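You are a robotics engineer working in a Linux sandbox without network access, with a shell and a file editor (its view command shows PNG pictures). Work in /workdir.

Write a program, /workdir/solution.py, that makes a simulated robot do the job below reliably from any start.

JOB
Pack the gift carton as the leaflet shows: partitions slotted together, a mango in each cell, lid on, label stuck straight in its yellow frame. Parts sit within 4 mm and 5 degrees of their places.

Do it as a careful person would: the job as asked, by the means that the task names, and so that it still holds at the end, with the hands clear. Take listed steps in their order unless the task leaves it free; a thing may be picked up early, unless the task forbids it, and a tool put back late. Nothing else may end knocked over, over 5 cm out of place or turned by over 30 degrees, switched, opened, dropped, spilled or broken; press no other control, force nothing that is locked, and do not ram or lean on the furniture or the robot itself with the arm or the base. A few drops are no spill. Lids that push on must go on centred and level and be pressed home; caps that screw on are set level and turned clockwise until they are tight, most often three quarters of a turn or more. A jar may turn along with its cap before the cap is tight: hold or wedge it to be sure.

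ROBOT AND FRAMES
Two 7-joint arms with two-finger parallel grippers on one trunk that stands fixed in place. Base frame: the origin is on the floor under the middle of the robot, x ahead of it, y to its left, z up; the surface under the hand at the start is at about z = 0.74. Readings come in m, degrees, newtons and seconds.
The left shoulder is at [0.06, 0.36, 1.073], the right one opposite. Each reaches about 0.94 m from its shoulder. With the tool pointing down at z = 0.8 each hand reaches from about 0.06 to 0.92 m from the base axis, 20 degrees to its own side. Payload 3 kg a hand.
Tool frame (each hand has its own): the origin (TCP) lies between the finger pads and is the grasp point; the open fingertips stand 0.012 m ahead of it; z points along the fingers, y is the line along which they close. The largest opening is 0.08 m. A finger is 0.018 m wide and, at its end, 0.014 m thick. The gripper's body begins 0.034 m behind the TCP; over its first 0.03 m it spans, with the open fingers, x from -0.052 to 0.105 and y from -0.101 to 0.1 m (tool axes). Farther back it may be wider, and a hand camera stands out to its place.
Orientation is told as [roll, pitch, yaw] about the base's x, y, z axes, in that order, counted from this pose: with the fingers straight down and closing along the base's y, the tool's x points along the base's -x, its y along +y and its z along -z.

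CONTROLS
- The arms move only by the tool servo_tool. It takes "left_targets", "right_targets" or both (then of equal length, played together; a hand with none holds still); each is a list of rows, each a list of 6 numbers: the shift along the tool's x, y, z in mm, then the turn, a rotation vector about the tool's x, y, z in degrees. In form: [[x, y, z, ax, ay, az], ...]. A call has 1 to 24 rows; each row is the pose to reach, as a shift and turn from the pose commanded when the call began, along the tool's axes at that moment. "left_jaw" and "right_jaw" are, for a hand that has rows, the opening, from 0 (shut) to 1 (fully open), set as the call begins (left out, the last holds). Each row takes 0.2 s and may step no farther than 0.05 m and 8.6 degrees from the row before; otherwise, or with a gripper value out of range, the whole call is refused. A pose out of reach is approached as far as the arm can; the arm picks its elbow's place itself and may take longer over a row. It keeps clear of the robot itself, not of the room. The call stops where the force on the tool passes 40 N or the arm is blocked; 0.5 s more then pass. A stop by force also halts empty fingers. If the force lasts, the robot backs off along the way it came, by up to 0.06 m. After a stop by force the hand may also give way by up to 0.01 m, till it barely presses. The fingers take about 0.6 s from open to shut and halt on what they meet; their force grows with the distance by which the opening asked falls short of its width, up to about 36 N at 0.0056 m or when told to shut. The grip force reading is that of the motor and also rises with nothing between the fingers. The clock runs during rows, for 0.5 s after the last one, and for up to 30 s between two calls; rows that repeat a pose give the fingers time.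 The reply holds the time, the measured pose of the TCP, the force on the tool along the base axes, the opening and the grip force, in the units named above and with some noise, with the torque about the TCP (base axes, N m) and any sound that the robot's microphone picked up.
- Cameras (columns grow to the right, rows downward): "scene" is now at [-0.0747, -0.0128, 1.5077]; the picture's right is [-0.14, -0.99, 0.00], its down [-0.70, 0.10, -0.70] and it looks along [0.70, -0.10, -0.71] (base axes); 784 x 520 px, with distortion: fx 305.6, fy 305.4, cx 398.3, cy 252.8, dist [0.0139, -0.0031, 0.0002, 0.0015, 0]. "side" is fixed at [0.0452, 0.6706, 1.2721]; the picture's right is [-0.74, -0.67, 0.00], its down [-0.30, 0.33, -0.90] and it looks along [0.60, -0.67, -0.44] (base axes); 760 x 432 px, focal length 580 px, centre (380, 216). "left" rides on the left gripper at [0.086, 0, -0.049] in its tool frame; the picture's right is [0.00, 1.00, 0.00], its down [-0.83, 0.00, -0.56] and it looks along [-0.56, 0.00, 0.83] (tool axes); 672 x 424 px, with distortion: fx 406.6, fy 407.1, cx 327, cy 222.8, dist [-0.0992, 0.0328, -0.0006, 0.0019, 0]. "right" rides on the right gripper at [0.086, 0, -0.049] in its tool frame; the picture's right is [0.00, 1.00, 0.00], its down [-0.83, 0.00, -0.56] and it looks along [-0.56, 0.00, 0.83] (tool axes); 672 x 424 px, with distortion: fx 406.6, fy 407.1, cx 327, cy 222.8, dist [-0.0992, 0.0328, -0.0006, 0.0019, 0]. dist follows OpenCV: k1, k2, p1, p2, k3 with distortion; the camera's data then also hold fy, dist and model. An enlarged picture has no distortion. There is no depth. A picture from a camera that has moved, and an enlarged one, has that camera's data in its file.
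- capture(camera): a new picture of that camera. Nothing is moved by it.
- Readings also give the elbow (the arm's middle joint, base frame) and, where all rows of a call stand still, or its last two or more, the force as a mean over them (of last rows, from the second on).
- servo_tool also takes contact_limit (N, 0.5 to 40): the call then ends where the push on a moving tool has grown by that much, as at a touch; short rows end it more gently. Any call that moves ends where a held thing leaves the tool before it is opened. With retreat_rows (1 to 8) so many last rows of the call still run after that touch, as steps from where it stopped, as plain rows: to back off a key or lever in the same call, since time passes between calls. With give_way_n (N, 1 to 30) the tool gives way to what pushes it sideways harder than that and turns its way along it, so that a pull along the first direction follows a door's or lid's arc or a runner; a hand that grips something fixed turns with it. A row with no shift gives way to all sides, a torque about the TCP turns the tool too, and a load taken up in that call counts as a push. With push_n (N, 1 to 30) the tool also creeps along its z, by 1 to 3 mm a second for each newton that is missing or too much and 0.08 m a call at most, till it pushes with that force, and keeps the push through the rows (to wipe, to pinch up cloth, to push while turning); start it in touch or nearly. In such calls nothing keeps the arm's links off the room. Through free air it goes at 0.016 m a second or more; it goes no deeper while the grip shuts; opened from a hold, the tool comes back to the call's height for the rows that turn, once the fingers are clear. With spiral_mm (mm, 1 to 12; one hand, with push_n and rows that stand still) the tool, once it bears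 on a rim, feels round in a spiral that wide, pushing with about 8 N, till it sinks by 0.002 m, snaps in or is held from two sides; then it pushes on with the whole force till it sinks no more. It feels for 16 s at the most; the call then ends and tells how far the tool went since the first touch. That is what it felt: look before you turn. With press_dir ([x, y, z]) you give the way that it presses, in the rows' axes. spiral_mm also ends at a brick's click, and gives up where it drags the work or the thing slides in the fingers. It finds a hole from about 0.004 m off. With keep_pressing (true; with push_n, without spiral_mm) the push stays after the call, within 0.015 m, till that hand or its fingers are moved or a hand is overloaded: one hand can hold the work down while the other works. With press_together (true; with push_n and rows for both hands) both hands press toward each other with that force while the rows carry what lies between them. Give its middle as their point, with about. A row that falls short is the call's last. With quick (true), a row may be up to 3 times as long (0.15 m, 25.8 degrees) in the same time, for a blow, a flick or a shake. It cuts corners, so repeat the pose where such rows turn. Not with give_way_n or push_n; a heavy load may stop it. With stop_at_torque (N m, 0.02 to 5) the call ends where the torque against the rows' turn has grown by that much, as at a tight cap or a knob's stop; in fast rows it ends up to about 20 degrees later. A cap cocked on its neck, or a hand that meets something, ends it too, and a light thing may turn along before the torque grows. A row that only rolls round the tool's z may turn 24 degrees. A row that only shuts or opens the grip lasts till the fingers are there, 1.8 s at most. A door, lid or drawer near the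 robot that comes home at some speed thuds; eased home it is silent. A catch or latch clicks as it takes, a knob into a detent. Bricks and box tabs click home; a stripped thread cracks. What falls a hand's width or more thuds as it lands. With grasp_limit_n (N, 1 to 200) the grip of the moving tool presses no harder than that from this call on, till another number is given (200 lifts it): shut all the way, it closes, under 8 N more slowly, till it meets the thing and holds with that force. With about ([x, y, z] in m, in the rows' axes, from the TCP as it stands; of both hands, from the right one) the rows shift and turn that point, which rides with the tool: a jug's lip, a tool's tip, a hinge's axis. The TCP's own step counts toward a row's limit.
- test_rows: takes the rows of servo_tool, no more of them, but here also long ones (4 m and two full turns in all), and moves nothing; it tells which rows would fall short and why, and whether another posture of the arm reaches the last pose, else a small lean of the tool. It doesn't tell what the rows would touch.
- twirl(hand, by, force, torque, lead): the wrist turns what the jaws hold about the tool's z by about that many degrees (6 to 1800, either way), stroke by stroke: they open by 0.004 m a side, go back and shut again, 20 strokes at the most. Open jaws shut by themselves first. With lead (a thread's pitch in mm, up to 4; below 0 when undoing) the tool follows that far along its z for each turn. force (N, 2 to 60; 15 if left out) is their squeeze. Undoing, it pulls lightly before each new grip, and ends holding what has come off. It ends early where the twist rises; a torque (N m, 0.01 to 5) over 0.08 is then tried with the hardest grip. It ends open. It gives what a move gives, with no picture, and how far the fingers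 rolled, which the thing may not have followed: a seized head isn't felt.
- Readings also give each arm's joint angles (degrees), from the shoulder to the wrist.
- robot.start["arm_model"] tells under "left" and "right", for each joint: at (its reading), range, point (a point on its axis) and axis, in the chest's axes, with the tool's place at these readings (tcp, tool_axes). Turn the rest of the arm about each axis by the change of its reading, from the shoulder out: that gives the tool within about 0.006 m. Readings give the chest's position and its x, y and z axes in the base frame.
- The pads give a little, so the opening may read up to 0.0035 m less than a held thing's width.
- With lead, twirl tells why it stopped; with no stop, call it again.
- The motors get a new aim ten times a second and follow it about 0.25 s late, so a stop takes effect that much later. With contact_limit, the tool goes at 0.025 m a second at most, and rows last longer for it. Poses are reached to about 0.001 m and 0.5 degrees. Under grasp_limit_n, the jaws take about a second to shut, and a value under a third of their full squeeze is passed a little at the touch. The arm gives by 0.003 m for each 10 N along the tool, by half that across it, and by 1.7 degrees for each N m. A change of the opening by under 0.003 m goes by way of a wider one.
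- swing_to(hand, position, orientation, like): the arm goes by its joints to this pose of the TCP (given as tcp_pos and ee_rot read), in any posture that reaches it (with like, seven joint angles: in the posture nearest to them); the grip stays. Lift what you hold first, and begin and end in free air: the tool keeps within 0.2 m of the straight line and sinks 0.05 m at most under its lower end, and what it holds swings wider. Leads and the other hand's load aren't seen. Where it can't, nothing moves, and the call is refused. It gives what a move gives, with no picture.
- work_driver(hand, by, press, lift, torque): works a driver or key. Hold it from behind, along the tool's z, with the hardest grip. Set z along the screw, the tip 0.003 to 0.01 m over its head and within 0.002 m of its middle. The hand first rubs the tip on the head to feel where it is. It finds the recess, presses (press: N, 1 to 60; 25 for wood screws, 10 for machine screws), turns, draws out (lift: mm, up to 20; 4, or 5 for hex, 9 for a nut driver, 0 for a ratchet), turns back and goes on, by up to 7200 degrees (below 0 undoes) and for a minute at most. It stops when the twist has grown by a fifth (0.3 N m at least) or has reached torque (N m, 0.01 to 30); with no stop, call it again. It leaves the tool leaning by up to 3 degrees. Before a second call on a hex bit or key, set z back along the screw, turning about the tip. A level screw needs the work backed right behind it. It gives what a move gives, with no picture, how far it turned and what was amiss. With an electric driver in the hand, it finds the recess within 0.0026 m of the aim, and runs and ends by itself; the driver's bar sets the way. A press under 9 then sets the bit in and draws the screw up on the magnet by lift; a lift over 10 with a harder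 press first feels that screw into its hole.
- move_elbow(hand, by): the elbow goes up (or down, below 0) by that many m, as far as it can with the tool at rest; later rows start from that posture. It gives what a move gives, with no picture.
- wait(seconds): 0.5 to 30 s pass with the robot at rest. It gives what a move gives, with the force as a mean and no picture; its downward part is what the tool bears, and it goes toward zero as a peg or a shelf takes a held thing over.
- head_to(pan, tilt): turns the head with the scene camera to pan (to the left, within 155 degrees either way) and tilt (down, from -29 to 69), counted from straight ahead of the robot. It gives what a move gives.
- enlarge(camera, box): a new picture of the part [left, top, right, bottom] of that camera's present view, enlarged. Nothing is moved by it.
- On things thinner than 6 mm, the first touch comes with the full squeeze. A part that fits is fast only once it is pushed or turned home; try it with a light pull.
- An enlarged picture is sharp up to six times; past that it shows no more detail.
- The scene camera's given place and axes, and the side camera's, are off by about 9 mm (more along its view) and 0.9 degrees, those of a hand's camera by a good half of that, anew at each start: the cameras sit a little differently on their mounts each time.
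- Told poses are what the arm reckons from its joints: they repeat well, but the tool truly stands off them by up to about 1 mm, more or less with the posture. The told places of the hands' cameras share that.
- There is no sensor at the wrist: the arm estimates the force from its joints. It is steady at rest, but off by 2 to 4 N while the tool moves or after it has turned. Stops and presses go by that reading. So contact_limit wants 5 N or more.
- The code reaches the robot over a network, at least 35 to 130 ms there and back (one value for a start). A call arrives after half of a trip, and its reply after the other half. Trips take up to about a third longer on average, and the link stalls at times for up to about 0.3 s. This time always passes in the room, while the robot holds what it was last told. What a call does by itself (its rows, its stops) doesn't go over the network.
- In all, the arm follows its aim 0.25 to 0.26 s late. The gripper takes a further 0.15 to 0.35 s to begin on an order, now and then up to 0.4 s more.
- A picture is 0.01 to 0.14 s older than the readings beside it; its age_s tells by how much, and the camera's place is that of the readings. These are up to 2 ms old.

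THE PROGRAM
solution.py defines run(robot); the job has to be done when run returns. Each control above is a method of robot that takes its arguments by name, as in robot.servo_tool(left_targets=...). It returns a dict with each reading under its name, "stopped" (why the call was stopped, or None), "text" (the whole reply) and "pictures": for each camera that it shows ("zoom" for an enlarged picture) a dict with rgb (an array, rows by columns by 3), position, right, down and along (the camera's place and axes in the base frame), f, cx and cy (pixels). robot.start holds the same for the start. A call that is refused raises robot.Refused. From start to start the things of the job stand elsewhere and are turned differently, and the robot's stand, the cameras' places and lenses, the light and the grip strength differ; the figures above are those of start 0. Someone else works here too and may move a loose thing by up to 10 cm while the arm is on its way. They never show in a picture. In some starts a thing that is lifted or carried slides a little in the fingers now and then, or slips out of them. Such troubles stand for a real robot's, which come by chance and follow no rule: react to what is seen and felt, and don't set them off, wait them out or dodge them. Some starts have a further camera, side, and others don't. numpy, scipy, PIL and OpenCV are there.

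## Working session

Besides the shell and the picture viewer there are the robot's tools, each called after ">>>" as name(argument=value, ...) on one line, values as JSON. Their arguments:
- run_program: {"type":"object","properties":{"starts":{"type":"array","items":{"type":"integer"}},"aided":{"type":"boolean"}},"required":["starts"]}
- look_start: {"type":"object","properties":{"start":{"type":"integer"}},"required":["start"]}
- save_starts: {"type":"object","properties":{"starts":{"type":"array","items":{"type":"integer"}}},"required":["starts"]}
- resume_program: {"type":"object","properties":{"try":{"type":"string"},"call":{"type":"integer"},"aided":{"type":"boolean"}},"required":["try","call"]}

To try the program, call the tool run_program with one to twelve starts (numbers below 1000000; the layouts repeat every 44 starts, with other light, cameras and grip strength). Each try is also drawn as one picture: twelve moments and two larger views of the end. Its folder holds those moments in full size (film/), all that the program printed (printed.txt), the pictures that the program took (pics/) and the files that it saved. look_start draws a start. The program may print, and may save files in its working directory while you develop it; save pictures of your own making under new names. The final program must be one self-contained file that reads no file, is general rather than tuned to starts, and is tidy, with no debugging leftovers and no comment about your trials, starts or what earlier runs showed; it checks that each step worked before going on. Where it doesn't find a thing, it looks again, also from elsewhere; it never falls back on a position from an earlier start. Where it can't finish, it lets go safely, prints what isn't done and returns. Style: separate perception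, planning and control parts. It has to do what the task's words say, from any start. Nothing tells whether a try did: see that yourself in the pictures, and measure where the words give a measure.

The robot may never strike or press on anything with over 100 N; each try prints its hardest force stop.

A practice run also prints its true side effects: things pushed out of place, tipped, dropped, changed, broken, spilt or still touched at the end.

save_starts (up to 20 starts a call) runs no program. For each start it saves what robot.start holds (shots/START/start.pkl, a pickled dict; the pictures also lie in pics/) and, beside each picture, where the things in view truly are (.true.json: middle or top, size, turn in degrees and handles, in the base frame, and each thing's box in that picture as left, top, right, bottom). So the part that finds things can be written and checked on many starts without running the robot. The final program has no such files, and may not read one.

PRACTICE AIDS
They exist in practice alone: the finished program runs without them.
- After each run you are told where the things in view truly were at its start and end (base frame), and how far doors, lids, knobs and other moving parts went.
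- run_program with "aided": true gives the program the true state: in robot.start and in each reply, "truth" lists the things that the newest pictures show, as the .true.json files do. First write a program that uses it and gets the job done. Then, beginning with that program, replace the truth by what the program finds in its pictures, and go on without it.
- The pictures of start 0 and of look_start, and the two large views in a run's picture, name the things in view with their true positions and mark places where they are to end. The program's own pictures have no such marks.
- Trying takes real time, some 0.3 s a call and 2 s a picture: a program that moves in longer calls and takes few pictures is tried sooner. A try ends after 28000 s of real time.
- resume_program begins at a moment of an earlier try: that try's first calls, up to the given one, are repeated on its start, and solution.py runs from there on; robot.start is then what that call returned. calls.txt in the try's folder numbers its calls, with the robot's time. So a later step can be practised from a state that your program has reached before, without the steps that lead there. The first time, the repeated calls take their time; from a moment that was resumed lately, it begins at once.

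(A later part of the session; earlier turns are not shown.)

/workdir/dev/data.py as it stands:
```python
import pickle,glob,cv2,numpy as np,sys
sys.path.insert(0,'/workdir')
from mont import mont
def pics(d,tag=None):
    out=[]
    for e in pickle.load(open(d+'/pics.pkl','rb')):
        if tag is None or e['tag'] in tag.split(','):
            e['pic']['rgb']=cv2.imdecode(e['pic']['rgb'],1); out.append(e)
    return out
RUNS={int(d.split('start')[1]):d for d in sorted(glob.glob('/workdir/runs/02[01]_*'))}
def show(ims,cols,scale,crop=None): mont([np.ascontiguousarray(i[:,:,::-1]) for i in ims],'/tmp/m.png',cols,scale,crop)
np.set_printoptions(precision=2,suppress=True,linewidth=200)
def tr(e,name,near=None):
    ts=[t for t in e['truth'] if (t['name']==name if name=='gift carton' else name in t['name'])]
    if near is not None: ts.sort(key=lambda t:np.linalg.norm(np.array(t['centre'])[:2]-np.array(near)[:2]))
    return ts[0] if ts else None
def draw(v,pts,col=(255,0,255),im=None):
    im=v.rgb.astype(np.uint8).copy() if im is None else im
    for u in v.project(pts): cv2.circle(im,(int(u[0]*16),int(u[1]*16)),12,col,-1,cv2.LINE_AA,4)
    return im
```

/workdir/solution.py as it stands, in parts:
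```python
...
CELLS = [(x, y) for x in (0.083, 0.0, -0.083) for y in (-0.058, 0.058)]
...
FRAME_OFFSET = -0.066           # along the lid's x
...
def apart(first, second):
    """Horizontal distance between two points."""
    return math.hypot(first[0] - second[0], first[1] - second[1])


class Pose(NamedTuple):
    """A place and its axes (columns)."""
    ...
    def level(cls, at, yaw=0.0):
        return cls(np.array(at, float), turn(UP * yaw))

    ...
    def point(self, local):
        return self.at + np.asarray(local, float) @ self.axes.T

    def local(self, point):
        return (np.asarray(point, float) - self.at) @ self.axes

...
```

>>> run_program(starts=[309,312,315,318,321,324,326,329,334,338,341,346])

```text
start 309: the program ran to its end; ended at 517 s after 347 calls; force stops 0; side effects: none; picture: runs/078_start309/film.png
truly, at the start (base frame, m): two-slot partition middle [0.645, 0.105, 0.774], turned 0.0 degrees; one-slot partition middle [0.645, 0.14, 0.774], turned 0.0 degrees; one-slot partition middle [0.645, 0.175, 0.774], turned 0.0 degrees; gift mango middle [0.535, 0.245, 0.773], turned 2.0 degrees; gift mango middle [0.536, 0.344, 0.773], turned 175.0 degrees; gift mango middle [0.65, 0.252, 0.772], turned -4.0 degrees; gift mango middle [0.653, 0.335, 0.773], turned 1.0 degrees; gift mango middle [0.771, 0.254, 0.773], turned -178.0 degrees; gift mango middle [0.77, 0.335, 0.773], turned -4.0 degrees; carton lid middle [0.569, -0.405, 0.774], turned -30.0 degrees; class label middle [0.797, -0.36, 0.808], turned -90.0 degrees; gift carton middle [0.645, -0.06, 0.779], turned -90.0 degrees; gift carton board middle [0.645, -0.06, 0.774], turned -90.0 degrees; folded orange t-shirt middle [0.644, 0.557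, 0.769], turned -89.0 degrees; folded orange t-shirt middle [0.638, 0.563, 0.75], turned -91.0 degrees
truly, at the end (base frame, m): two-slot partition middle [0.645, -0.056, 0.778], turned -1.0 degrees; one-slot partition middle [0.686, -0.057, 0.778], turned -91.0 degrees; one-slot partition middle [0.604, -0.055, 0.778], turned -91.0 degrees; gift mango middle [0.728, -0.117, 0.777], turned -91.0 degrees; gift mango middle [0.73, 0.002, 0.777], turned -92.0 degrees; gift mango middle [0.646, 0.003, 0.776], turned -91.0 degrees; gift mango middle [0.645, -0.114, 0.777], turned -92.0 degrees; gift mango middle [0.562, 0.004, 0.777], turned -91.0 degrees; gift mango middle [0.562, -0.113, 0.777], turned -92.0 degrees; carton lid middle [0.645, -0.054, 0.81], turned -91.0 degrees; class label middle [0.579, -0.052, 0.813], turned -91.0 degrees; folded orange t-shirt middle [0.644, 0.557, 0.769], turned -89.0 degrees; folded orange t-shirt middle [0.638, 0.563, 0.75], turned -91.0 degrees
The label is 1.0 mm and 0.3 degrees off its place.
The carton is packed.

start 312: the program ran to its end; ended at 559 s after 367 calls; force stops 0; side effects: none; picture: runs/078_start312/film.png
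truly, at the start (base frame, m): two-slot partition middle [0.645, 0.105, 0.774], turned 0.0 degrees; one-slot partition middle [0.645, 0.14, 0.774], turned 0.0 degrees; one-slot partition middle [0.645, 0.175, 0.774], turned 0.0 degrees; gift mango middle [0.535, 0.245, 0.773], turned 2.0 degrees; gift mango middle [0.536, 0.344, 0.773], turned 175.0 degrees; gift mango middle [0.65, 0.252, 0.772], turned -4.0 degrees; gift mango middle [0.653, 0.335, 0.773], turned 1.0 degrees; gift mango middle [0.771, 0.255, 0.773], turned -178.0 degrees; gift mango middle [0.77, 0.336, 0.773], turned -4.0 degrees; carton lid middle [0.622, -0.453, 0.774], turned 136.0 degrees; class label middle [0.797, -0.36, 0.808], turned -90.0 degrees; gift carton middle [0.645, -0.06, 0.779], turned -90.0 degrees; gift carton board middle [0.645, -0.06, 0.774], turned -90.0 degrees; folded orange t-shirt middle [0.643, 0.558, 0.769], turned -89.0 degrees
truly, at the end (base frame, m): two-slot partition middle [0.645, -0.056, 0.778], turned 0.0 degrees; one-slot partition middle [0.686, -0.057, 0.778], turned -90.0 degrees; one-slot partition middle [0.603, -0.057, 0.778], turned -90.0 degrees; gift mango middle [0.726, -0.115, 0.777], turned -89.0 degrees; gift mango middle [0.728, 0.001, 0.777], turned -92.0 degrees; gift mango middle [0.644, 0.002, 0.776], turned -89.0 degrees; gift mango middle [0.643, -0.114, 0.777], turned -89.0 degrees; gift mango middle [0.562, 0.001, 0.777], turned -90.0 degrees; gift mango middle [0.562, -0.114, 0.777], turned -91.0 degrees; carton lid middle [0.645, -0.058, 0.81], turned -90.0 degrees; class label middle [0.579, -0.056, 0.813], turned -91.0 degrees; folded orange t-shirt middle [0.643, 0.558, 0.769], turned -89.0 degrees; folded orange t-shirt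 middle [0.637, 0.563, 0.75], turned -91.0 degrees
The label is 1.4 mm and 1.4 degrees off its place.
The carton is packed.

start 315: the program ran to its end; ended at 538 s after 344 calls; force stops 0; side effects: none; picture: runs/078_start315/film.png
truly, at the start (base frame, m): two-slot partition middle [0.695, 0.155, 0.774], turned 0.0 degrees; one-slot partition middle [0.695, 0.19, 0.774], turned 0.0 degrees; one-slot partition middle [0.695, 0.225, 0.774], turned 0.0 degrees; gift mango middle [0.585, 0.295, 0.773], turned 2.0 degrees; gift mango middle [0.586, 0.394, 0.773], turned 175.0 degrees; gift mango middle [0.7, 0.302, 0.772], turned -4.0 degrees; gift mango middle [0.703, 0.385, 0.773], turned 1.0 degrees; gift mango middle [0.821, 0.305, 0.773], turned -178.0 degrees; gift mango middle [0.82, 0.386, 0.773], turned -4.0 degrees; carton lid middle [0.565, -0.349, 0.773], turned 180.0 degrees; class label middle [0.847, -0.31, 0.808], turned -90.0 degrees; gift carton middle [0.695, -0.01, 0.779], turned -90.0 degrees; gift carton board middle [0.695, -0.01, 0.774], turned -90.0 degrees; folded orange t-shirt middle [0.693, 0.608, 0.769], turned -89.0 degrees; folded orange t-shirt middle [0.687, 0.613, 0.75], turned -91.0 degrees
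truly, at the end (base frame, m): two-slot partition middle [0.695, -0.007, 0.778], turned 0.0 degrees; one-slot partition middle [0.736, -0.007, 0.778], turned -90.0 degrees; one-slot partition middle [0.653, -0.007, 0.778], turned -90.0 degrees; gift mango middle [0.777, -0.064, 0.777], turned -89.0 degrees; gift mango middle [0.777, 0.05, 0.777], turned -91.0 degrees; gift mango middle [0.695, 0.052, 0.776], turned -90.0 degrees; gift mango middle [0.694, -0.066, 0.777], turned -92.0 degrees; gift mango middle [0.612, 0.051, 0.777], turned -91.0 degrees; gift mango middle [0.611, -0.065, 0.777], turned -92.0 degrees; carton lid middle [0.693, -0.005, 0.81], turned -90.0 degrees; class label middle [0.626, -0.006, 0.813], turned -89.0 degrees; folded orange t-shirt middle [0.693, 0.608, 0.769], turned -89.0 degrees; folded orange t-shirt middle [0.687, 0.613, 0.75], turned -91.0 degrees
The label is 1.3 mm and 0.7 degrees off its place.
The carton is packed.

start 318: the program ran to its end; ended at 674 s after 411 calls; force stops 0; side effects: none; picture: runs/078_start318/film.png
truly, at the start (base frame, m): two-slot partition middle [0.695, 0.055, 0.774], turned 0.0 degrees; one-slot partition middle [0.695, 0.09, 0.774], turned 0.0 degrees; one-slot partition middle [0.695, 0.125, 0.774], turned 0.0 degrees; gift mango middle [0.585, 0.195, 0.773], turned 2.0 degrees; gift mango middle [0.586, 0.294, 0.773], turned 175.0 degrees; gift mango middle [0.7, 0.202, 0.772], turned -4.0 degrees; gift mango middle [0.703, 0.285, 0.773], turned 1.0 degrees; gift mango middle [0.821, 0.205, 0.773], turned -178.0 degrees; gift mango middle [0.82, 0.286, 0.773], turned -4.0 degrees; carton lid middle [0.636, -0.444, 0.774], turned -100.0 degrees; class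 label middle [0.847, -0.41, 0.808], turned -90.0 degrees; gift carton middle [0.695, -0.11, 0.779], turned -90.0 degrees; gift carton board middle [0.695, -0.11, 0.774], turned -90.0 degrees; folded orange t-shirt middle [0.693, 0.508, 0.769], turned -89.0 degrees; folded orange t-shirt middle [0.687, 0.513, 0.75], turned -91.0 degrees; gift carton leaflet middle [0.985, -0.11, 0.873], turned -90.0 degrees
truly, at the end (base frame, m): two-slot partition middle [0.695, -0.109, 0.778], turned -1.0 degrees; one-slot partition middle [0.736, -0.11, 0.778], turned 89.0 degrees; one-slot partition middle [0.654, -0.108, 0.778], turned -91.0 degrees; gift mango middle [0.778, -0.168, 0.777], turned -90.0 degrees; gift mango middle [0.779, -0.052, 0.777], turned -90.0 degrees; gift mango middle [0.694, -0.167, 0.776], turned -91.0 degrees; gift mango middle [0.697, -0.052, 0.777], turned -92.0 degrees; gift mango middle [0.613, -0.051, 0.777], turned -91.0 degrees; gift mango middle [0.61, -0.167, 0.777], turned -91.0 degrees; carton lid middle [0.696, -0.108, 0.81], turned -91.0 degrees; class label middle [0.63, -0.107, 0.813], turned -91.0 degrees; folded orange t-shirt middle [0.693, 0.508, 0.769], turned -89.0 degrees; folded orange t-shirt middle [0.687, 0.513, 0.75], turned -91.0 degrees
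The label is 0.6 mm and 0.2 degrees off its place.
The carton is packed.

start 321: the program ran to its end; ended at 516 s after 337 calls; force stops 0; side effects: none; picture: runs/078_start321/film.png
truly, at the start (base frame, m): two-slot partition middle [0.645, 0.105, 0.774], turned 0.0 degrees; one-slot partition middle [0.645, 0.14, 0.774], turned 0.0 degrees; one-slot partition middle [0.645, 0.175, 0.774], turned 0.0 degrees; gift mango middle [0.535, 0.245, 0.773], turned 2.0 degrees; gift mango middle [0.536, 0.344, 0.773], turned 175.0 degrees; gift mango middle [0.65, 0.252, 0.772], turned -4.0 degrees; gift mango middle [0.653, 0.335, 0.773], turned 1.0 degrees; gift mango middle [0.771, 0.254, 0.773], turned -178.0 degrees; gift mango middle [0.77, 0.335, 0.773], turned -4.0 degrees; carton lid middle [0.533, -0.363, 0.774], turned -78.0 degrees; class label middle [0.797, -0.36, 0.808], turned -90.0 degrees; gift carton middle [0.645, -0.06, 0.779], turned -90.0 degrees; gift carton board middle [0.645, -0.06, 0.774], turned -90.0 degrees; gift carton leaflet middle [0.943, -0.087, 0.873], turned -91.0 degrees; folded orange t-shirt middle [0.644, 0.557, 0.769], turned -89.0 degrees
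truly, at the end (base frame, m): two-slot partition middle [0.644, -0.059, 0.778], turned 0.0 degrees; one-slot partition middle [0.685, -0.059, 0.778], turned -90.0 degrees; one-slot partition middle [0.602, -0.059, 0.778], turned -90.0 degrees; gift mango middle [0.727, -0.119, 0.777], turned -89.0 degrees; gift mango middle [0.728, 0.0, 0.777], turned -90.0 degrees; gift mango middle [0.642, -0.001, 0.777], turned -91.0 degrees; gift mango middle [0.645, -0.119, 0.777], turned -91.0 degrees; gift mango middle [0.56, -0.002, 0.777], turned -91.0 degrees; gift mango middle [0.561, -0.118, 0.777], turned -92.0 degrees; carton lid middle [0.644, -0.059, 0.81], turned -90.0 degrees; class label middle [0.576, -0.059, 0.813], turned -89.0 degrees; folded orange t-shirt middle [0.644, 0.557, 0.769], turned -89.0 degrees; folded orange t-shirt middle [0.638, 0.563, 0.75], turned -91.0 degrees
The label is 1.4 mm and 0.8 degrees off its place.
The carton is packed.

start 324: the program ran to its end; ended at 744 s after 467 calls; force stops 0; side effects: none; picture: runs/078_start324/film.png
truly, at the start (base frame, m): two-slot partition middle [0.695, 0.155, 0.774], turned 0.0 degrees; one-slot partition middle [0.695, 0.19, 0.774], turned 0.0 degrees; one-slot partition middle [0.695, 0.225, 0.774], turned 0.0 degrees; gift mango middle [0.585, 0.295, 0.773], turned 2.0 degrees; gift mango middle [0.586, 0.394, 0.773], turned 175.0 degrees; gift mango middle [0.487, 0.152, 0.767], turned 173.0 degrees; gift mango middle [0.703, 0.385, 0.773], turned 1.0 degrees; gift mango middle [0.821, 0.304, 0.773], turned -178.0 degrees; gift mango middle [0.82, 0.385, 0.773], turned -4.0 degrees; carton lid middle [0.648, -0.332, 0.774], turned 111.0 degrees; class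 label middle [0.847, -0.31, 0.808], turned -90.0 degrees; gift carton middle [0.695, -0.01, 0.779], turned -90.0 degrees
truly, at the end (base frame, m): two-slot partition middle [0.698, -0.009, 0.778], turned -180.0 degrees; one-slot partition middle [0.739, -0.008, 0.778], turned -90.0 degrees; one-slot partition middle [0.656, -0.009, 0.778], turned -90.0 degrees; gift mango middle [0.782, -0.066, 0.777], turned -88.0 degrees; gift mango middle [0.781, 0.05, 0.777], turned -90.0 degrees; gift mango middle [0.617, 0.05, 0.777], turned -91.0 degrees; gift mango middle [0.698, -0.066, 0.777], turned -92.0 degrees; gift mango middle [0.615, -0.067, 0.777], turned -91.0 degrees; gift mango middle [0.699, 0.049, 0.777], turned -92.0 degrees; carton lid middle [0.699, -0.01, 0.81], turned -90.0 degrees; class label middle [0.633, -0.01, 0.813], turned -90.0 degrees; folded orange t-shirt middle [0.694, 0.607, 0.769], turned -89.0 degrees; folded orange t-shirt middle [0.688, 0.613, 0.75], turned -91.0 degrees
the two-slot partition: it slipped out of the fingers
the two-slot partition: the fingers did not close on it
The label is 1.0 mm and 0.1 degrees off its place.
The carton is packed.

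start 326: the program ran to its end; ended at 688 s after 417 calls; force stops 0; side effects: none; picture: runs/078_start326/film.png
truly, at the start (base frame, m): two-slot partition middle [0.695, 0.155, 0.774], turned 0.0 degrees; one-slot partition middle [0.695, 0.19, 0.774], turned 0.0 degrees; one-slot partition middle [0.695, 0.225, 0.774], turned 0.0 degrees; gift mango middle [0.585, 0.295, 0.773], turned 2.0 degrees; gift mango middle [0.586, 0.394, 0.773], turned 175.0 degrees; gift mango middle [0.7, 0.302, 0.772], turned -4.0 degrees; gift mango middle [0.703, 0.385, 0.773], turned 1.0 degrees; gift mango middle [0.821, 0.304, 0.773], turned -178.0 degrees; gift mango middle [0.82, 0.385, 0.773], turned -4.0 degrees; carton lid middle [0.681, -0.311, 0.774], turned 91.0 degrees; class label middle [0.847, -0.31, 0.808], turned -90.0 degrees; gift carton middle [0.695, -0.01, 0.779], turned -90.0 degrees; gift carton board middle [0.695, -0.01, 0.774], turned -90.0 degrees
truly, at the end (base frame, m): two-slot partition middle [0.694, -0.008, 0.778], turned 0.0 degrees; one-slot partition middle [0.735, -0.008, 0.778], turned -90.0 degrees; one-slot partition middle [0.652, -0.008, 0.778], turned 90.0 degrees; gift mango middle [0.777, -0.067, 0.777], turned -89.0 degrees; gift mango middle [0.776, 0.05, 0.777], turned -91.0 degrees; gift mango middle [0.693, 0.05, 0.776], turned -88.0 degrees; gift mango middle [0.694, -0.067, 0.777], turned -92.0 degrees; gift mango middle [0.611, 0.051, 0.777], turned -91.0 degrees; gift mango middle [0.61, -0.065, 0.777], turned -90.0 degrees; carton lid middle [0.694, -0.009, 0.81], turned -90.0 degrees; class label middle [0.627, -0.008, 0.813], turned -91.0 degrees; folded orange t-shirt middle [0.694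, 0.607, 0.769], turned -89.0 degrees; folded orange t-shirt middle [0.688, 0.613, 0.75], turned -91.0 degrees
the near cross partition: it slipped out of the fingers
The label is 1.5 mm and 0.7 degrees off its place.
The carton is packed.

start 329: the program ran to its end; ended at 787 s after 469 calls; force stops 0; side effects: none; picture: runs/078_start329/film.png
truly, at the start (base frame, m): two-slot partition middle [0.695, 0.105, 0.774], turned 0.0 degrees; one-slot partition middle [0.695, 0.14, 0.774], turned 0.0 degrees; one-slot partition middle [0.695, 0.175, 0.774], turned 0.0 degrees; gift mango middle [0.585, 0.245, 0.773], turned 2.0 degrees; gift mango middle [0.586, 0.344, 0.773], turned 175.0 degrees; gift mango middle [0.7, 0.252, 0.772], turned -4.0 degrees; gift mango middle [0.703, 0.335, 0.773], turned 1.0 degrees; gift mango middle [0.821, 0.254, 0.773], turned -178.0 degrees; gift mango middle [0.82, 0.335, 0.773], turned -4.0 degrees; carton lid middle [0.567, -0.373, 0.774], turned -131.0 degrees; class label middle [0.847, -0.36, 0.808], turned -90.0 degrees; gift carton middle [0.695, -0.06, 0.779], turned -90.0 degrees; gift carton board middle [0.695, -0.06, 0.774], turned -90.0 degrees; gift carton leaflet middle [0.985, -0.06, 0.873], turned -90.0 degrees
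truly, at the end (base frame, m): two-slot partition middle [0.696, -0.056, 0.778], turned 0.0 degrees; one-slot partition middle [0.738, -0.057, 0.778], turned -90.0 degrees; one-slot partition middle [0.655, -0.056, 0.778], turned -90.0 degrees; gift mango middle [0.778, -0.114, 0.777], turned -88.0 degrees; gift mango middle [0.78, 0.003, 0.777], turned -87.0 degrees; gift mango middle [0.697, -0.114, 0.776], turned -91.0 degrees; gift mango middle [0.696, 0.003, 0.777], turned -90.0 degrees; gift mango middle [0.613, 0.001, 0.777], turned -91.0 degrees; gift mango middle [0.613, -0.115, 0.777], turned -89.0 degrees; carton lid middle [0.697, -0.055, 0.81], turned -90.0 degrees; class label middle [0.632, -0.056, 0.813], turned -90.0 degrees; folded orange t-shirt middle [0.694, 0.557, 0.769], turned -89.0 degrees; folded orange t-shirt middle [0.688, 0.563, 0.75], turned -91.0 degrees
The label is 1.0 mm and 0.0 degrees off its place.
The carton is packed.

start 334: the program ran to its end; ended at 720 s after 440 calls; force stops 0; side effects: none; picture: runs/078_start334/film.png
truly, at the start (base frame, m): two-slot partition middle [0.695, 0.105, 0.774], turned 0.0 degrees; one-slot partition middle [0.695, 0.14, 0.774], turned 0.0 degrees; one-slot partition middle [0.695, 0.175, 0.774], turned 0.0 degrees; gift mango middle [0.585, 0.245, 0.773], turned 2.0 degrees; gift mango middle [0.586, 0.344, 0.773], turned 175.0 degrees; gift mango middle [0.7, 0.252, 0.772], turned -4.0 degrees; gift mango middle [0.703, 0.335, 0.773], turned 1.0 degrees; gift mango middle [0.821, 0.254, 0.773], turned -178.0 degrees; gift mango middle [0.82, 0.335, 0.773], turned -4.0 degrees; carton lid middle [0.568, -0.407, 0.774], turned -128.0 degrees; class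 label middle [0.847, -0.36, 0.808], turned -90.0 degrees; gift carton middle [0.695, -0.06, 0.779], turned -90.0 degrees; gift carton board middle [0.695, -0.06, 0.774], turned -90.0 degrees; folded orange t-shirt middle [0.694, 0.557, 0.769], turned -89.0 degrees; folded orange t-shirt middle [0.688, 0.563, 0.75], turned -91.0 degrees; gift carton leaflet middle [0.992, -0.047, 0.873], turned -92.0 degrees
truly, at the end (base frame, m): two-slot partition middle [0.695, -0.059, 0.778], turned 0.0 degrees; one-slot partition middle [0.736, -0.059, 0.778], turned -90.0 degrees; one-slot partition middle [0.653, -0.059, 0.778], turned -90.0 degrees; gift mango middle [0.777, -0.118, 0.777], turned -88.0 degrees; gift mango middle [0.778, -0.001, 0.777], turned -89.0 degrees; gift mango middle [0.694, -0.117, 0.776], turned -90.0 degrees; gift mango middle [0.696, 0.0, 0.777], turned -92.0 degrees; gift mango middle [0.612, -0.001, 0.777], turned -91.0 degrees; gift mango middle [0.611, -0.118, 0.777], turned -91.0 degrees; carton lid middle [0.695, -0.058, 0.81], turned -90.0 degrees; class label middle [0.629, -0.058, 0.813], turned -91.0 degrees; folded orange t-shirt middle [0.694, 0.557, 0.769], turned -89.0 degrees; folded orange t-shirt middle [0.688, 0.563, 0.75], turned -91.0 degrees
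The label is 0.9 mm and 0.3 degrees off its place.
The carton is packed.

start 338: the program ran to its end; ended at 662 s after 429 calls; force stops 0; side effects: none; picture: runs/078_start338/film.png
truly, at the start (base frame, m): two-slot partition middle [0.695, 0.055, 0.774], turned 0.0 degrees; one-slot partition middle [0.695, 0.09, 0.774], turned 0.0 degrees; one-slot partition middle [0.695, 0.125, 0.774], turned 0.0 degrees; gift mango middle [0.585, 0.195, 0.773], turned 2.0 degrees; gift mango middle [0.586, 0.294, 0.773], turned 175.0 degrees; gift mango middle [0.7, 0.202, 0.772], turned -4.0 degrees; gift mango middle [0.703, 0.285, 0.773], turned 1.0 degrees; gift mango middle [0.821, 0.204, 0.773], turned -178.0 degrees; gift mango middle [0.82, 0.285, 0.773], turned -4.0 degrees; carton lid middle [0.637, -0.456, 0.774], turned 10.0 degrees; class label middle [0.847, -0.41, 0.808], turned -90.0 degrees; gift carton middle [0.695, -0.11, 0.779], turned -90.0 degrees; gift carton board middle [0.695, -0.11, 0.774], turned -90.0 degrees; folded orange t-shirt middle [0.694, 0.507, 0.769], turned -89.0 degrees; folded orange t-shirt middle [0.688, 0.513, 0.75], turned -91.0 degrees
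truly, at the end (base frame, m): two-slot partition middle [0.694, -0.108, 0.778], turned -1.0 degrees; one-slot partition middle [0.736, -0.108, 0.778], turned 90.0 degrees; one-slot partition middle [0.653, -0.108, 0.778], turned -90.0 degrees; gift mango middle [0.776, -0.168, 0.777], turned -91.0 degrees; gift mango middle [0.777, -0.051, 0.777], turned -90.0 degrees; gift mango middle [0.695, -0.167, 0.776], turned -91.0 degrees; gift mango middle [0.696, -0.05, 0.777], turned -92.0 degrees; gift mango middle [0.612, -0.05, 0.777], turned -92.0 degrees; gift mango middle [0.612, -0.167, 0.777], turned -92.0 degrees; carton lid middle [0.696, -0.108, 0.81], turned -90.0 degrees; class label middle [0.63, -0.107, 0.813], turned -89.0 degrees; folded orange t-shirt middle [0.694, 0.507, 0.769], turned -89.0 degrees; folded orange t-shirt middle [0.688, 0.513, 0.75], turned -91.0 degrees
The label is 0.6 mm and 1.8 degrees off its place.
The carton is packed.

start 341: the program ran to its end; ended at 617 s after 412 calls; force stops 0; side effects: none; picture: runs/078_start341/film.png
truly, at the start (base frame, m): two-slot partition middle [0.645, 0.005, 0.774], turned 0.0 degrees; one-slot partition middle [0.645, 0.04, 0.774], turned 0.0 degrees; one-slot partition middle [0.645, 0.075, 0.774], turned 0.0 degrees; gift mango middle [0.535, 0.145, 0.773], turned 2.0 degrees; gift mango middle [0.536, 0.244, 0.773], turned 175.0 degrees; gift mango middle [0.436, 0.01, 0.765], turned 113.0 degrees; gift mango middle [0.653, 0.235, 0.773], turned 1.0 degrees; gift mango middle [0.771, 0.154, 0.773], turned -178.0 degrees; gift mango middle [0.77, 0.235, 0.773], turned -4.0 degrees; carton lid middle [0.589, -0.532, 0.774], turned -96.0 degrees; class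 label middle [0.797, -0.46, 0.808], turned -90.0 degrees; gift carton middle [0.645, -0.16, 0.779], turned -90.0 degrees; gift carton board middle [0.645, -0.16, 0.774], turned -90.0 degrees; folded orange t-shirt middle [0.644, 0.457, 0.769], turned -89.0 degrees; folded orange t-shirt middle [0.638, 0.463, 0.75], turned -91.0 degrees
truly, at the end (base frame, m): two-slot partition middle [0.645, -0.16, 0.778], turned -1.0 degrees; one-slot partition middle [0.686, -0.16, 0.778], turned 90.0 degrees; one-slot partition middle [0.604, -0.16, 0.778], turned -90.0 degrees; gift mango middle [0.728, -0.219, 0.777], turned -89.0 degrees; gift mango middle [0.729, -0.103, 0.777], turned -90.0 degrees; gift mango middle [0.563, -0.102, 0.776], turned -90.0 degrees; gift mango middle [0.644, -0.219, 0.777], turned -89.0 degrees; gift mango middle [0.562, -0.218, 0.777], turned -92.0 degrees; gift mango middle [0.647, -0.102, 0.777], turned -93.0 degrees; carton lid middle [0.646, -0.159, 0.81], turned -90.0 degrees; class label middle [0.581, -0.158, 0.813], turned -92.0 degrees; folded orange t-shirt middle [0.644, 0.457, 0.769], turned -89.0 degrees; folded orange t-shirt middle [0.638, 0.463, 0.75], turned -91.0 degrees
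The label is 0.8 mm and 1.6 degrees off its place.
The carton is packed.

start 346: the program ran to its end; ended at 554 s after 352 calls; force stops 0; side effects: none; picture: runs/078_start346/film.png
truly, at the start (base frame, m): two-slot partition middle [0.645, 0.105, 0.774], turned 0.0 degrees; one-slot partition middle [0.645, 0.14, 0.774], turned 0.0 degrees; one-slot partition middle [0.645, 0.175, 0.774], turned 0.0 degrees; gift mango middle [0.535, 0.245, 0.773], turned 2.0 degrees; gift mango middle [0.536, 0.344, 0.773], turned 175.0 degrees; gift mango middle [0.65, 0.252, 0.772], turned -4.0 degrees; gift mango middle [0.653, 0.335, 0.773], turned 1.0 degrees; gift mango middle [0.771, 0.255, 0.773], turned -178.0 degrees; gift mango middle [0.77, 0.336, 0.773], turned -4.0 degrees; carton lid middle [0.525, -0.401, 0.774], turned 111.0 degrees; class label middle [0.797, -0.36, 0.808], turned -90.0 degrees; gift carton middle [0.645, -0.06, 0.779], turned -90.0 degrees; gift carton board middle [0.645, -0.06, 0.774], turned -90.0 degrees; gift carton leaflet middle [0.943, -0.082, 0.873], turned -90.0 degrees; folded orange t-shirt middle [0.643, 0.558, 0.769], turned -89.0 degrees; folded orange t-shirt middle [0.637, 0.563, 0.75], turned -91.0 degrees
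truly, at the end (base frame, m): two-slot partition middle [0.643, -0.059, 0.778], turned 0.0 degrees; one-slot partition middle [0.685, -0.059, 0.778], turned -90.0 degrees; one-slot partition middle [0.602, -0.06, 0.778], turned -89.0 degrees; gift mango middle [0.725, -0.116, 0.777], turned -93.0 degrees; gift mango middle [0.725, 0.0, 0.777], turned -90.0 degrees; gift mango middle [0.643, -0.001, 0.776], turned -89.0 degrees; gift mango middle [0.644, -0.117, 0.777], turned -91.0 degrees; gift mango middle [0.559, -0.002, 0.777], turned -90.0 degrees; gift mango middle [0.561, -0.119, 0.777], turned -91.0 degrees; carton lid middle [0.643, -0.058, 0.81], turned -90.0 degrees; class label middle [0.578, -0.057, 0.813], turned -92.0 degrees; folded orange t-shirt middle [0.643, 0.558, 0.769], turned -89.0 degrees; folded orange t-shirt middle [0.637, 0.563, 0.75], turned -91.0 degrees
The label is 1.9 mm and 1.9 degrees off its place.
The carton is packed.
```

```bash
cd /workdir/dev; cat > /tmp/chk.py <<'E'
from lib import *
D={
309:((.645,-.056,-1),[(.728,-.117,-91),(.73,.002,-92),(.646,.003,-91),(.645,-.114,-92),(.562,.004,-91),(.562,-.113,-92)],(.645,-.054,-91),(.579,-.052,-91)),
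312:((.645,-.056,0),[(.726,-.115,-89),(.728,.001,-92),(.644,.002,-89),(.643,-.114,-89),(.562,.001,-90),(.562,-.114,-91)],(.645,-.058,-90),(.579,-.056,-91)),
315:((.695,-.007,0),[(.777,-.064,-89),(.777,.05,-91),(.695,.052,-90),(.694,-.066,-92),(.612,.051,-91),(.611,-.065,-92)],(.693,-.005,-90),(.626,-.006,-89)),
318:((.695,-.109,-1),[(.778,-.168,-90),(.779,-.052,-90),(.694,-.167,-91),(.697,-.052,-92),(.613,-.051,-91),(.61,-.167,-91)],(.696,-.108,-91),(.63,-.107,-91)),
321:((.644,-.059,0),[(.727,-.119,-89),(.728,0,-90),(.642,-.001,-91),(.645,-.119,-91),(.56,-.002,-91),(.561,-.118,-92)],(.644,-.059,-90),(.576,-.059,-89)),
324:((.698,-.009,0),[(.782,-.066,-88),(.781,.05,-90),(.617,.05,-91),(.698,-.066,-92),(.615,-.067,-91),(.699,.049,-92)],(.699,-.01,-90),(.633,-.01,-90)),
326:((.694,-.008,0),[(.777,-.067,-89),(.776,.05,-91),(.693,.05,-88),(.694,-.067,-92),(.611,.051,-91),(.61,-.065,-90)],(.694,-.009,-90),(.627,-.008,-91)),
329:((.696,-.056,0),[(.778,-.114,-88),(.78,.003,-87),(.697,-.114,-91),(.696,.003,-90),(.613,.001,-91),(.613,-.115,-89)],(.697,-.055,-90),(.632,-.056,-90)),
334:((.695,-.059,0),[(.777,-.118,-88),(.778,-.001,-89),(.694,-.117,-90),(.696,0,-92),(.612,-.001,-91),(.611,-.118,-91)],(.695,-.058,-90),(.629,-.058,-91)),
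338:((.694,-.108,-.5),[(.776,-.168,-91),(.777,-.051,-90),(.695,-.167,-91),(.696,-.05,-92),(.612,-.05,-92),(.612,-.167,-92)],(.696,-.108,-90),(.63,-.107,-89)),
341:((.645,-.16,-.5),[(.728,-.219,-89),(.729,-.103,-90),(.563,-.102,-90),(.644,-.219,-89),(.562,-.218,-92),(.647,-.102,-93)],(.646,-.159,-90),(.581,-.158,-92)),
346:((.643,-.059,0),[(.725,-.116,-93),(.725,0,-90),(.643,-.001,-89),(.644,-.117,-91),(.559,-.002,-90),(.561,-.119,-91)],(.643,-.058,-90),(.578,-.057,-92))}
for s,(c,ms,lid,lab) in D.items():
    C=Pose.level([c[0],c[1],0],c[2]); e=[min(np.hypot(*(C.local(np.array([x,y,0]))[:2]-k)) for k in CELLS)*1000 for x,y,_ in ms]
    L=Pose.level([lid[0],lid[1],0],lid[2]+90)
    print(s,'mango',round(max(e),1),max(abs(m[2]+90-c[2]) for m in ms),'lid',round(1000*np.hypot(lid[0]-c[0],lid[1]-c[1]),1),'label',round(1000*apart(L.point(FRAME_OFFSET*X),np.array([lab[0],lab[1],0])),1),abs(lab[2]-lid[2]))
from PIL import Image
ims=[Image.open(sorted(glob.glob(f'/workdir/runs/078_start{s}/pics/*.png'))[-1]).convert('RGB').resize((403,254)) for s in D]
W=Image.new('RGB',(403*4,254*3))
for i,m in enumerate(ims): W.paste(m,(403*(i%4),254*(i//4)))
W.save('/tmp/m.png')
E
cp /tmp/chk.py chk.py; python chk.py; cd ..; cmp solution.py dev/solution_078.py && cmp solution.py runs/078_start346/solution.py && echo clean-build-in-place; grep -n "open(\|pickle\|truth" solution.py
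```

```text
309 mango 1.9 1 lid 2.0 label 0.8 0
312 mango 2.2 2 lid 2.0 label 2.0 1
315 mango 1.4 2 lid 2.8 label 1.4 1
318 mango 1.8 1 lid 1.4 label 0.2 0
321 mango 2.2 2 lid 0.0 label 2.0 1
324 mango 2.2 2 lid 1.4 label 0.0 0
326 mango 1.4 2 lid 1.0 label 1.4 1
329 mango 1.4 3 lid 1.4 label 1.4 0
334 mango 1.4 2 lid 1.0 label 0.0 1
338 mango 2.3 1.5 lid 2.0 label 1.0 1
341 mango 1.5 2.5 lid 1.4 label 1.4 2
346 mango 2.2 3 lid 1.0 label 1.4 2
clean-build-in-place
```

View /tmp/m.png

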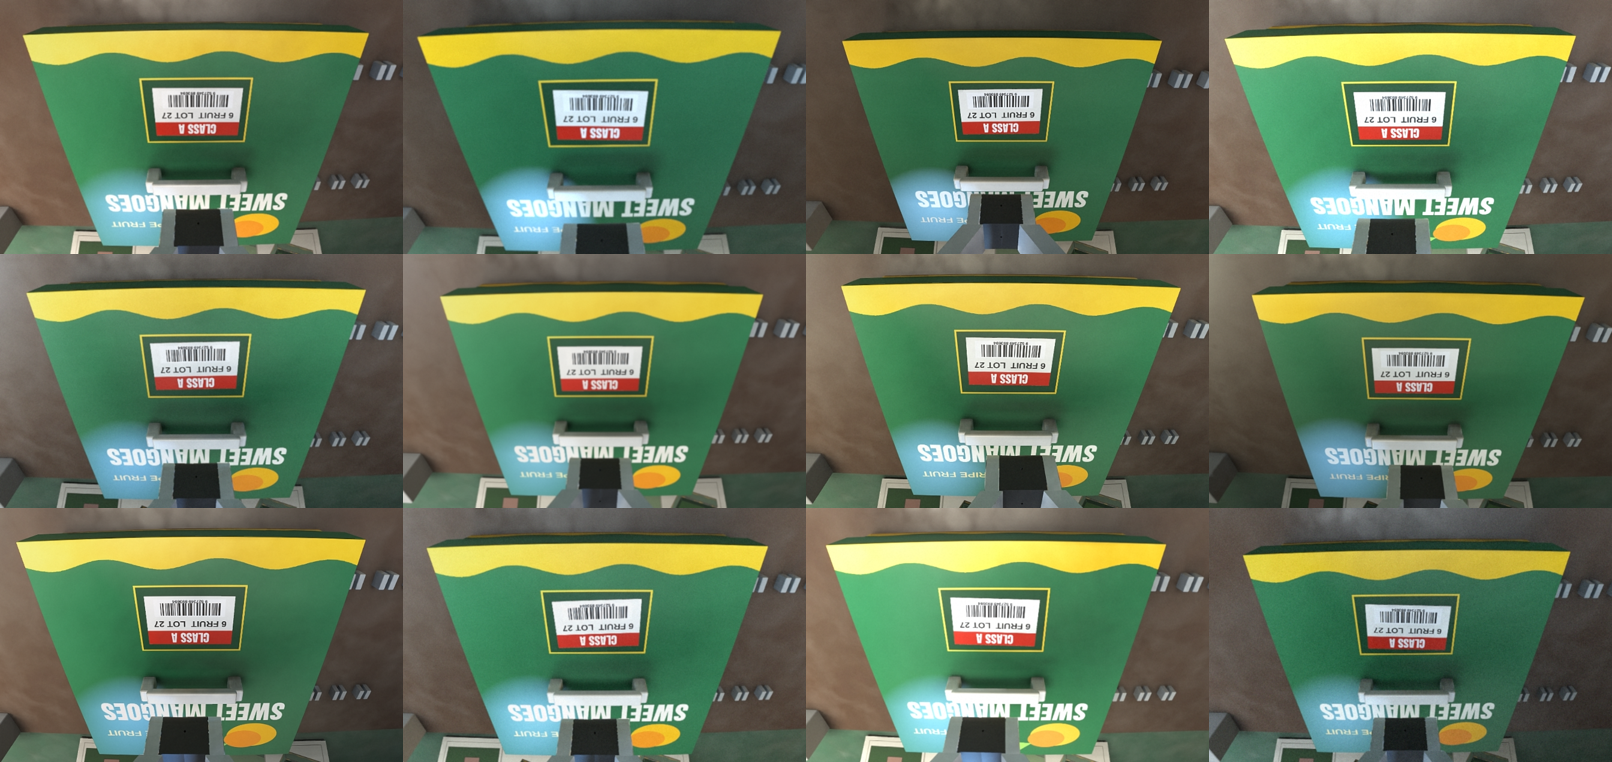

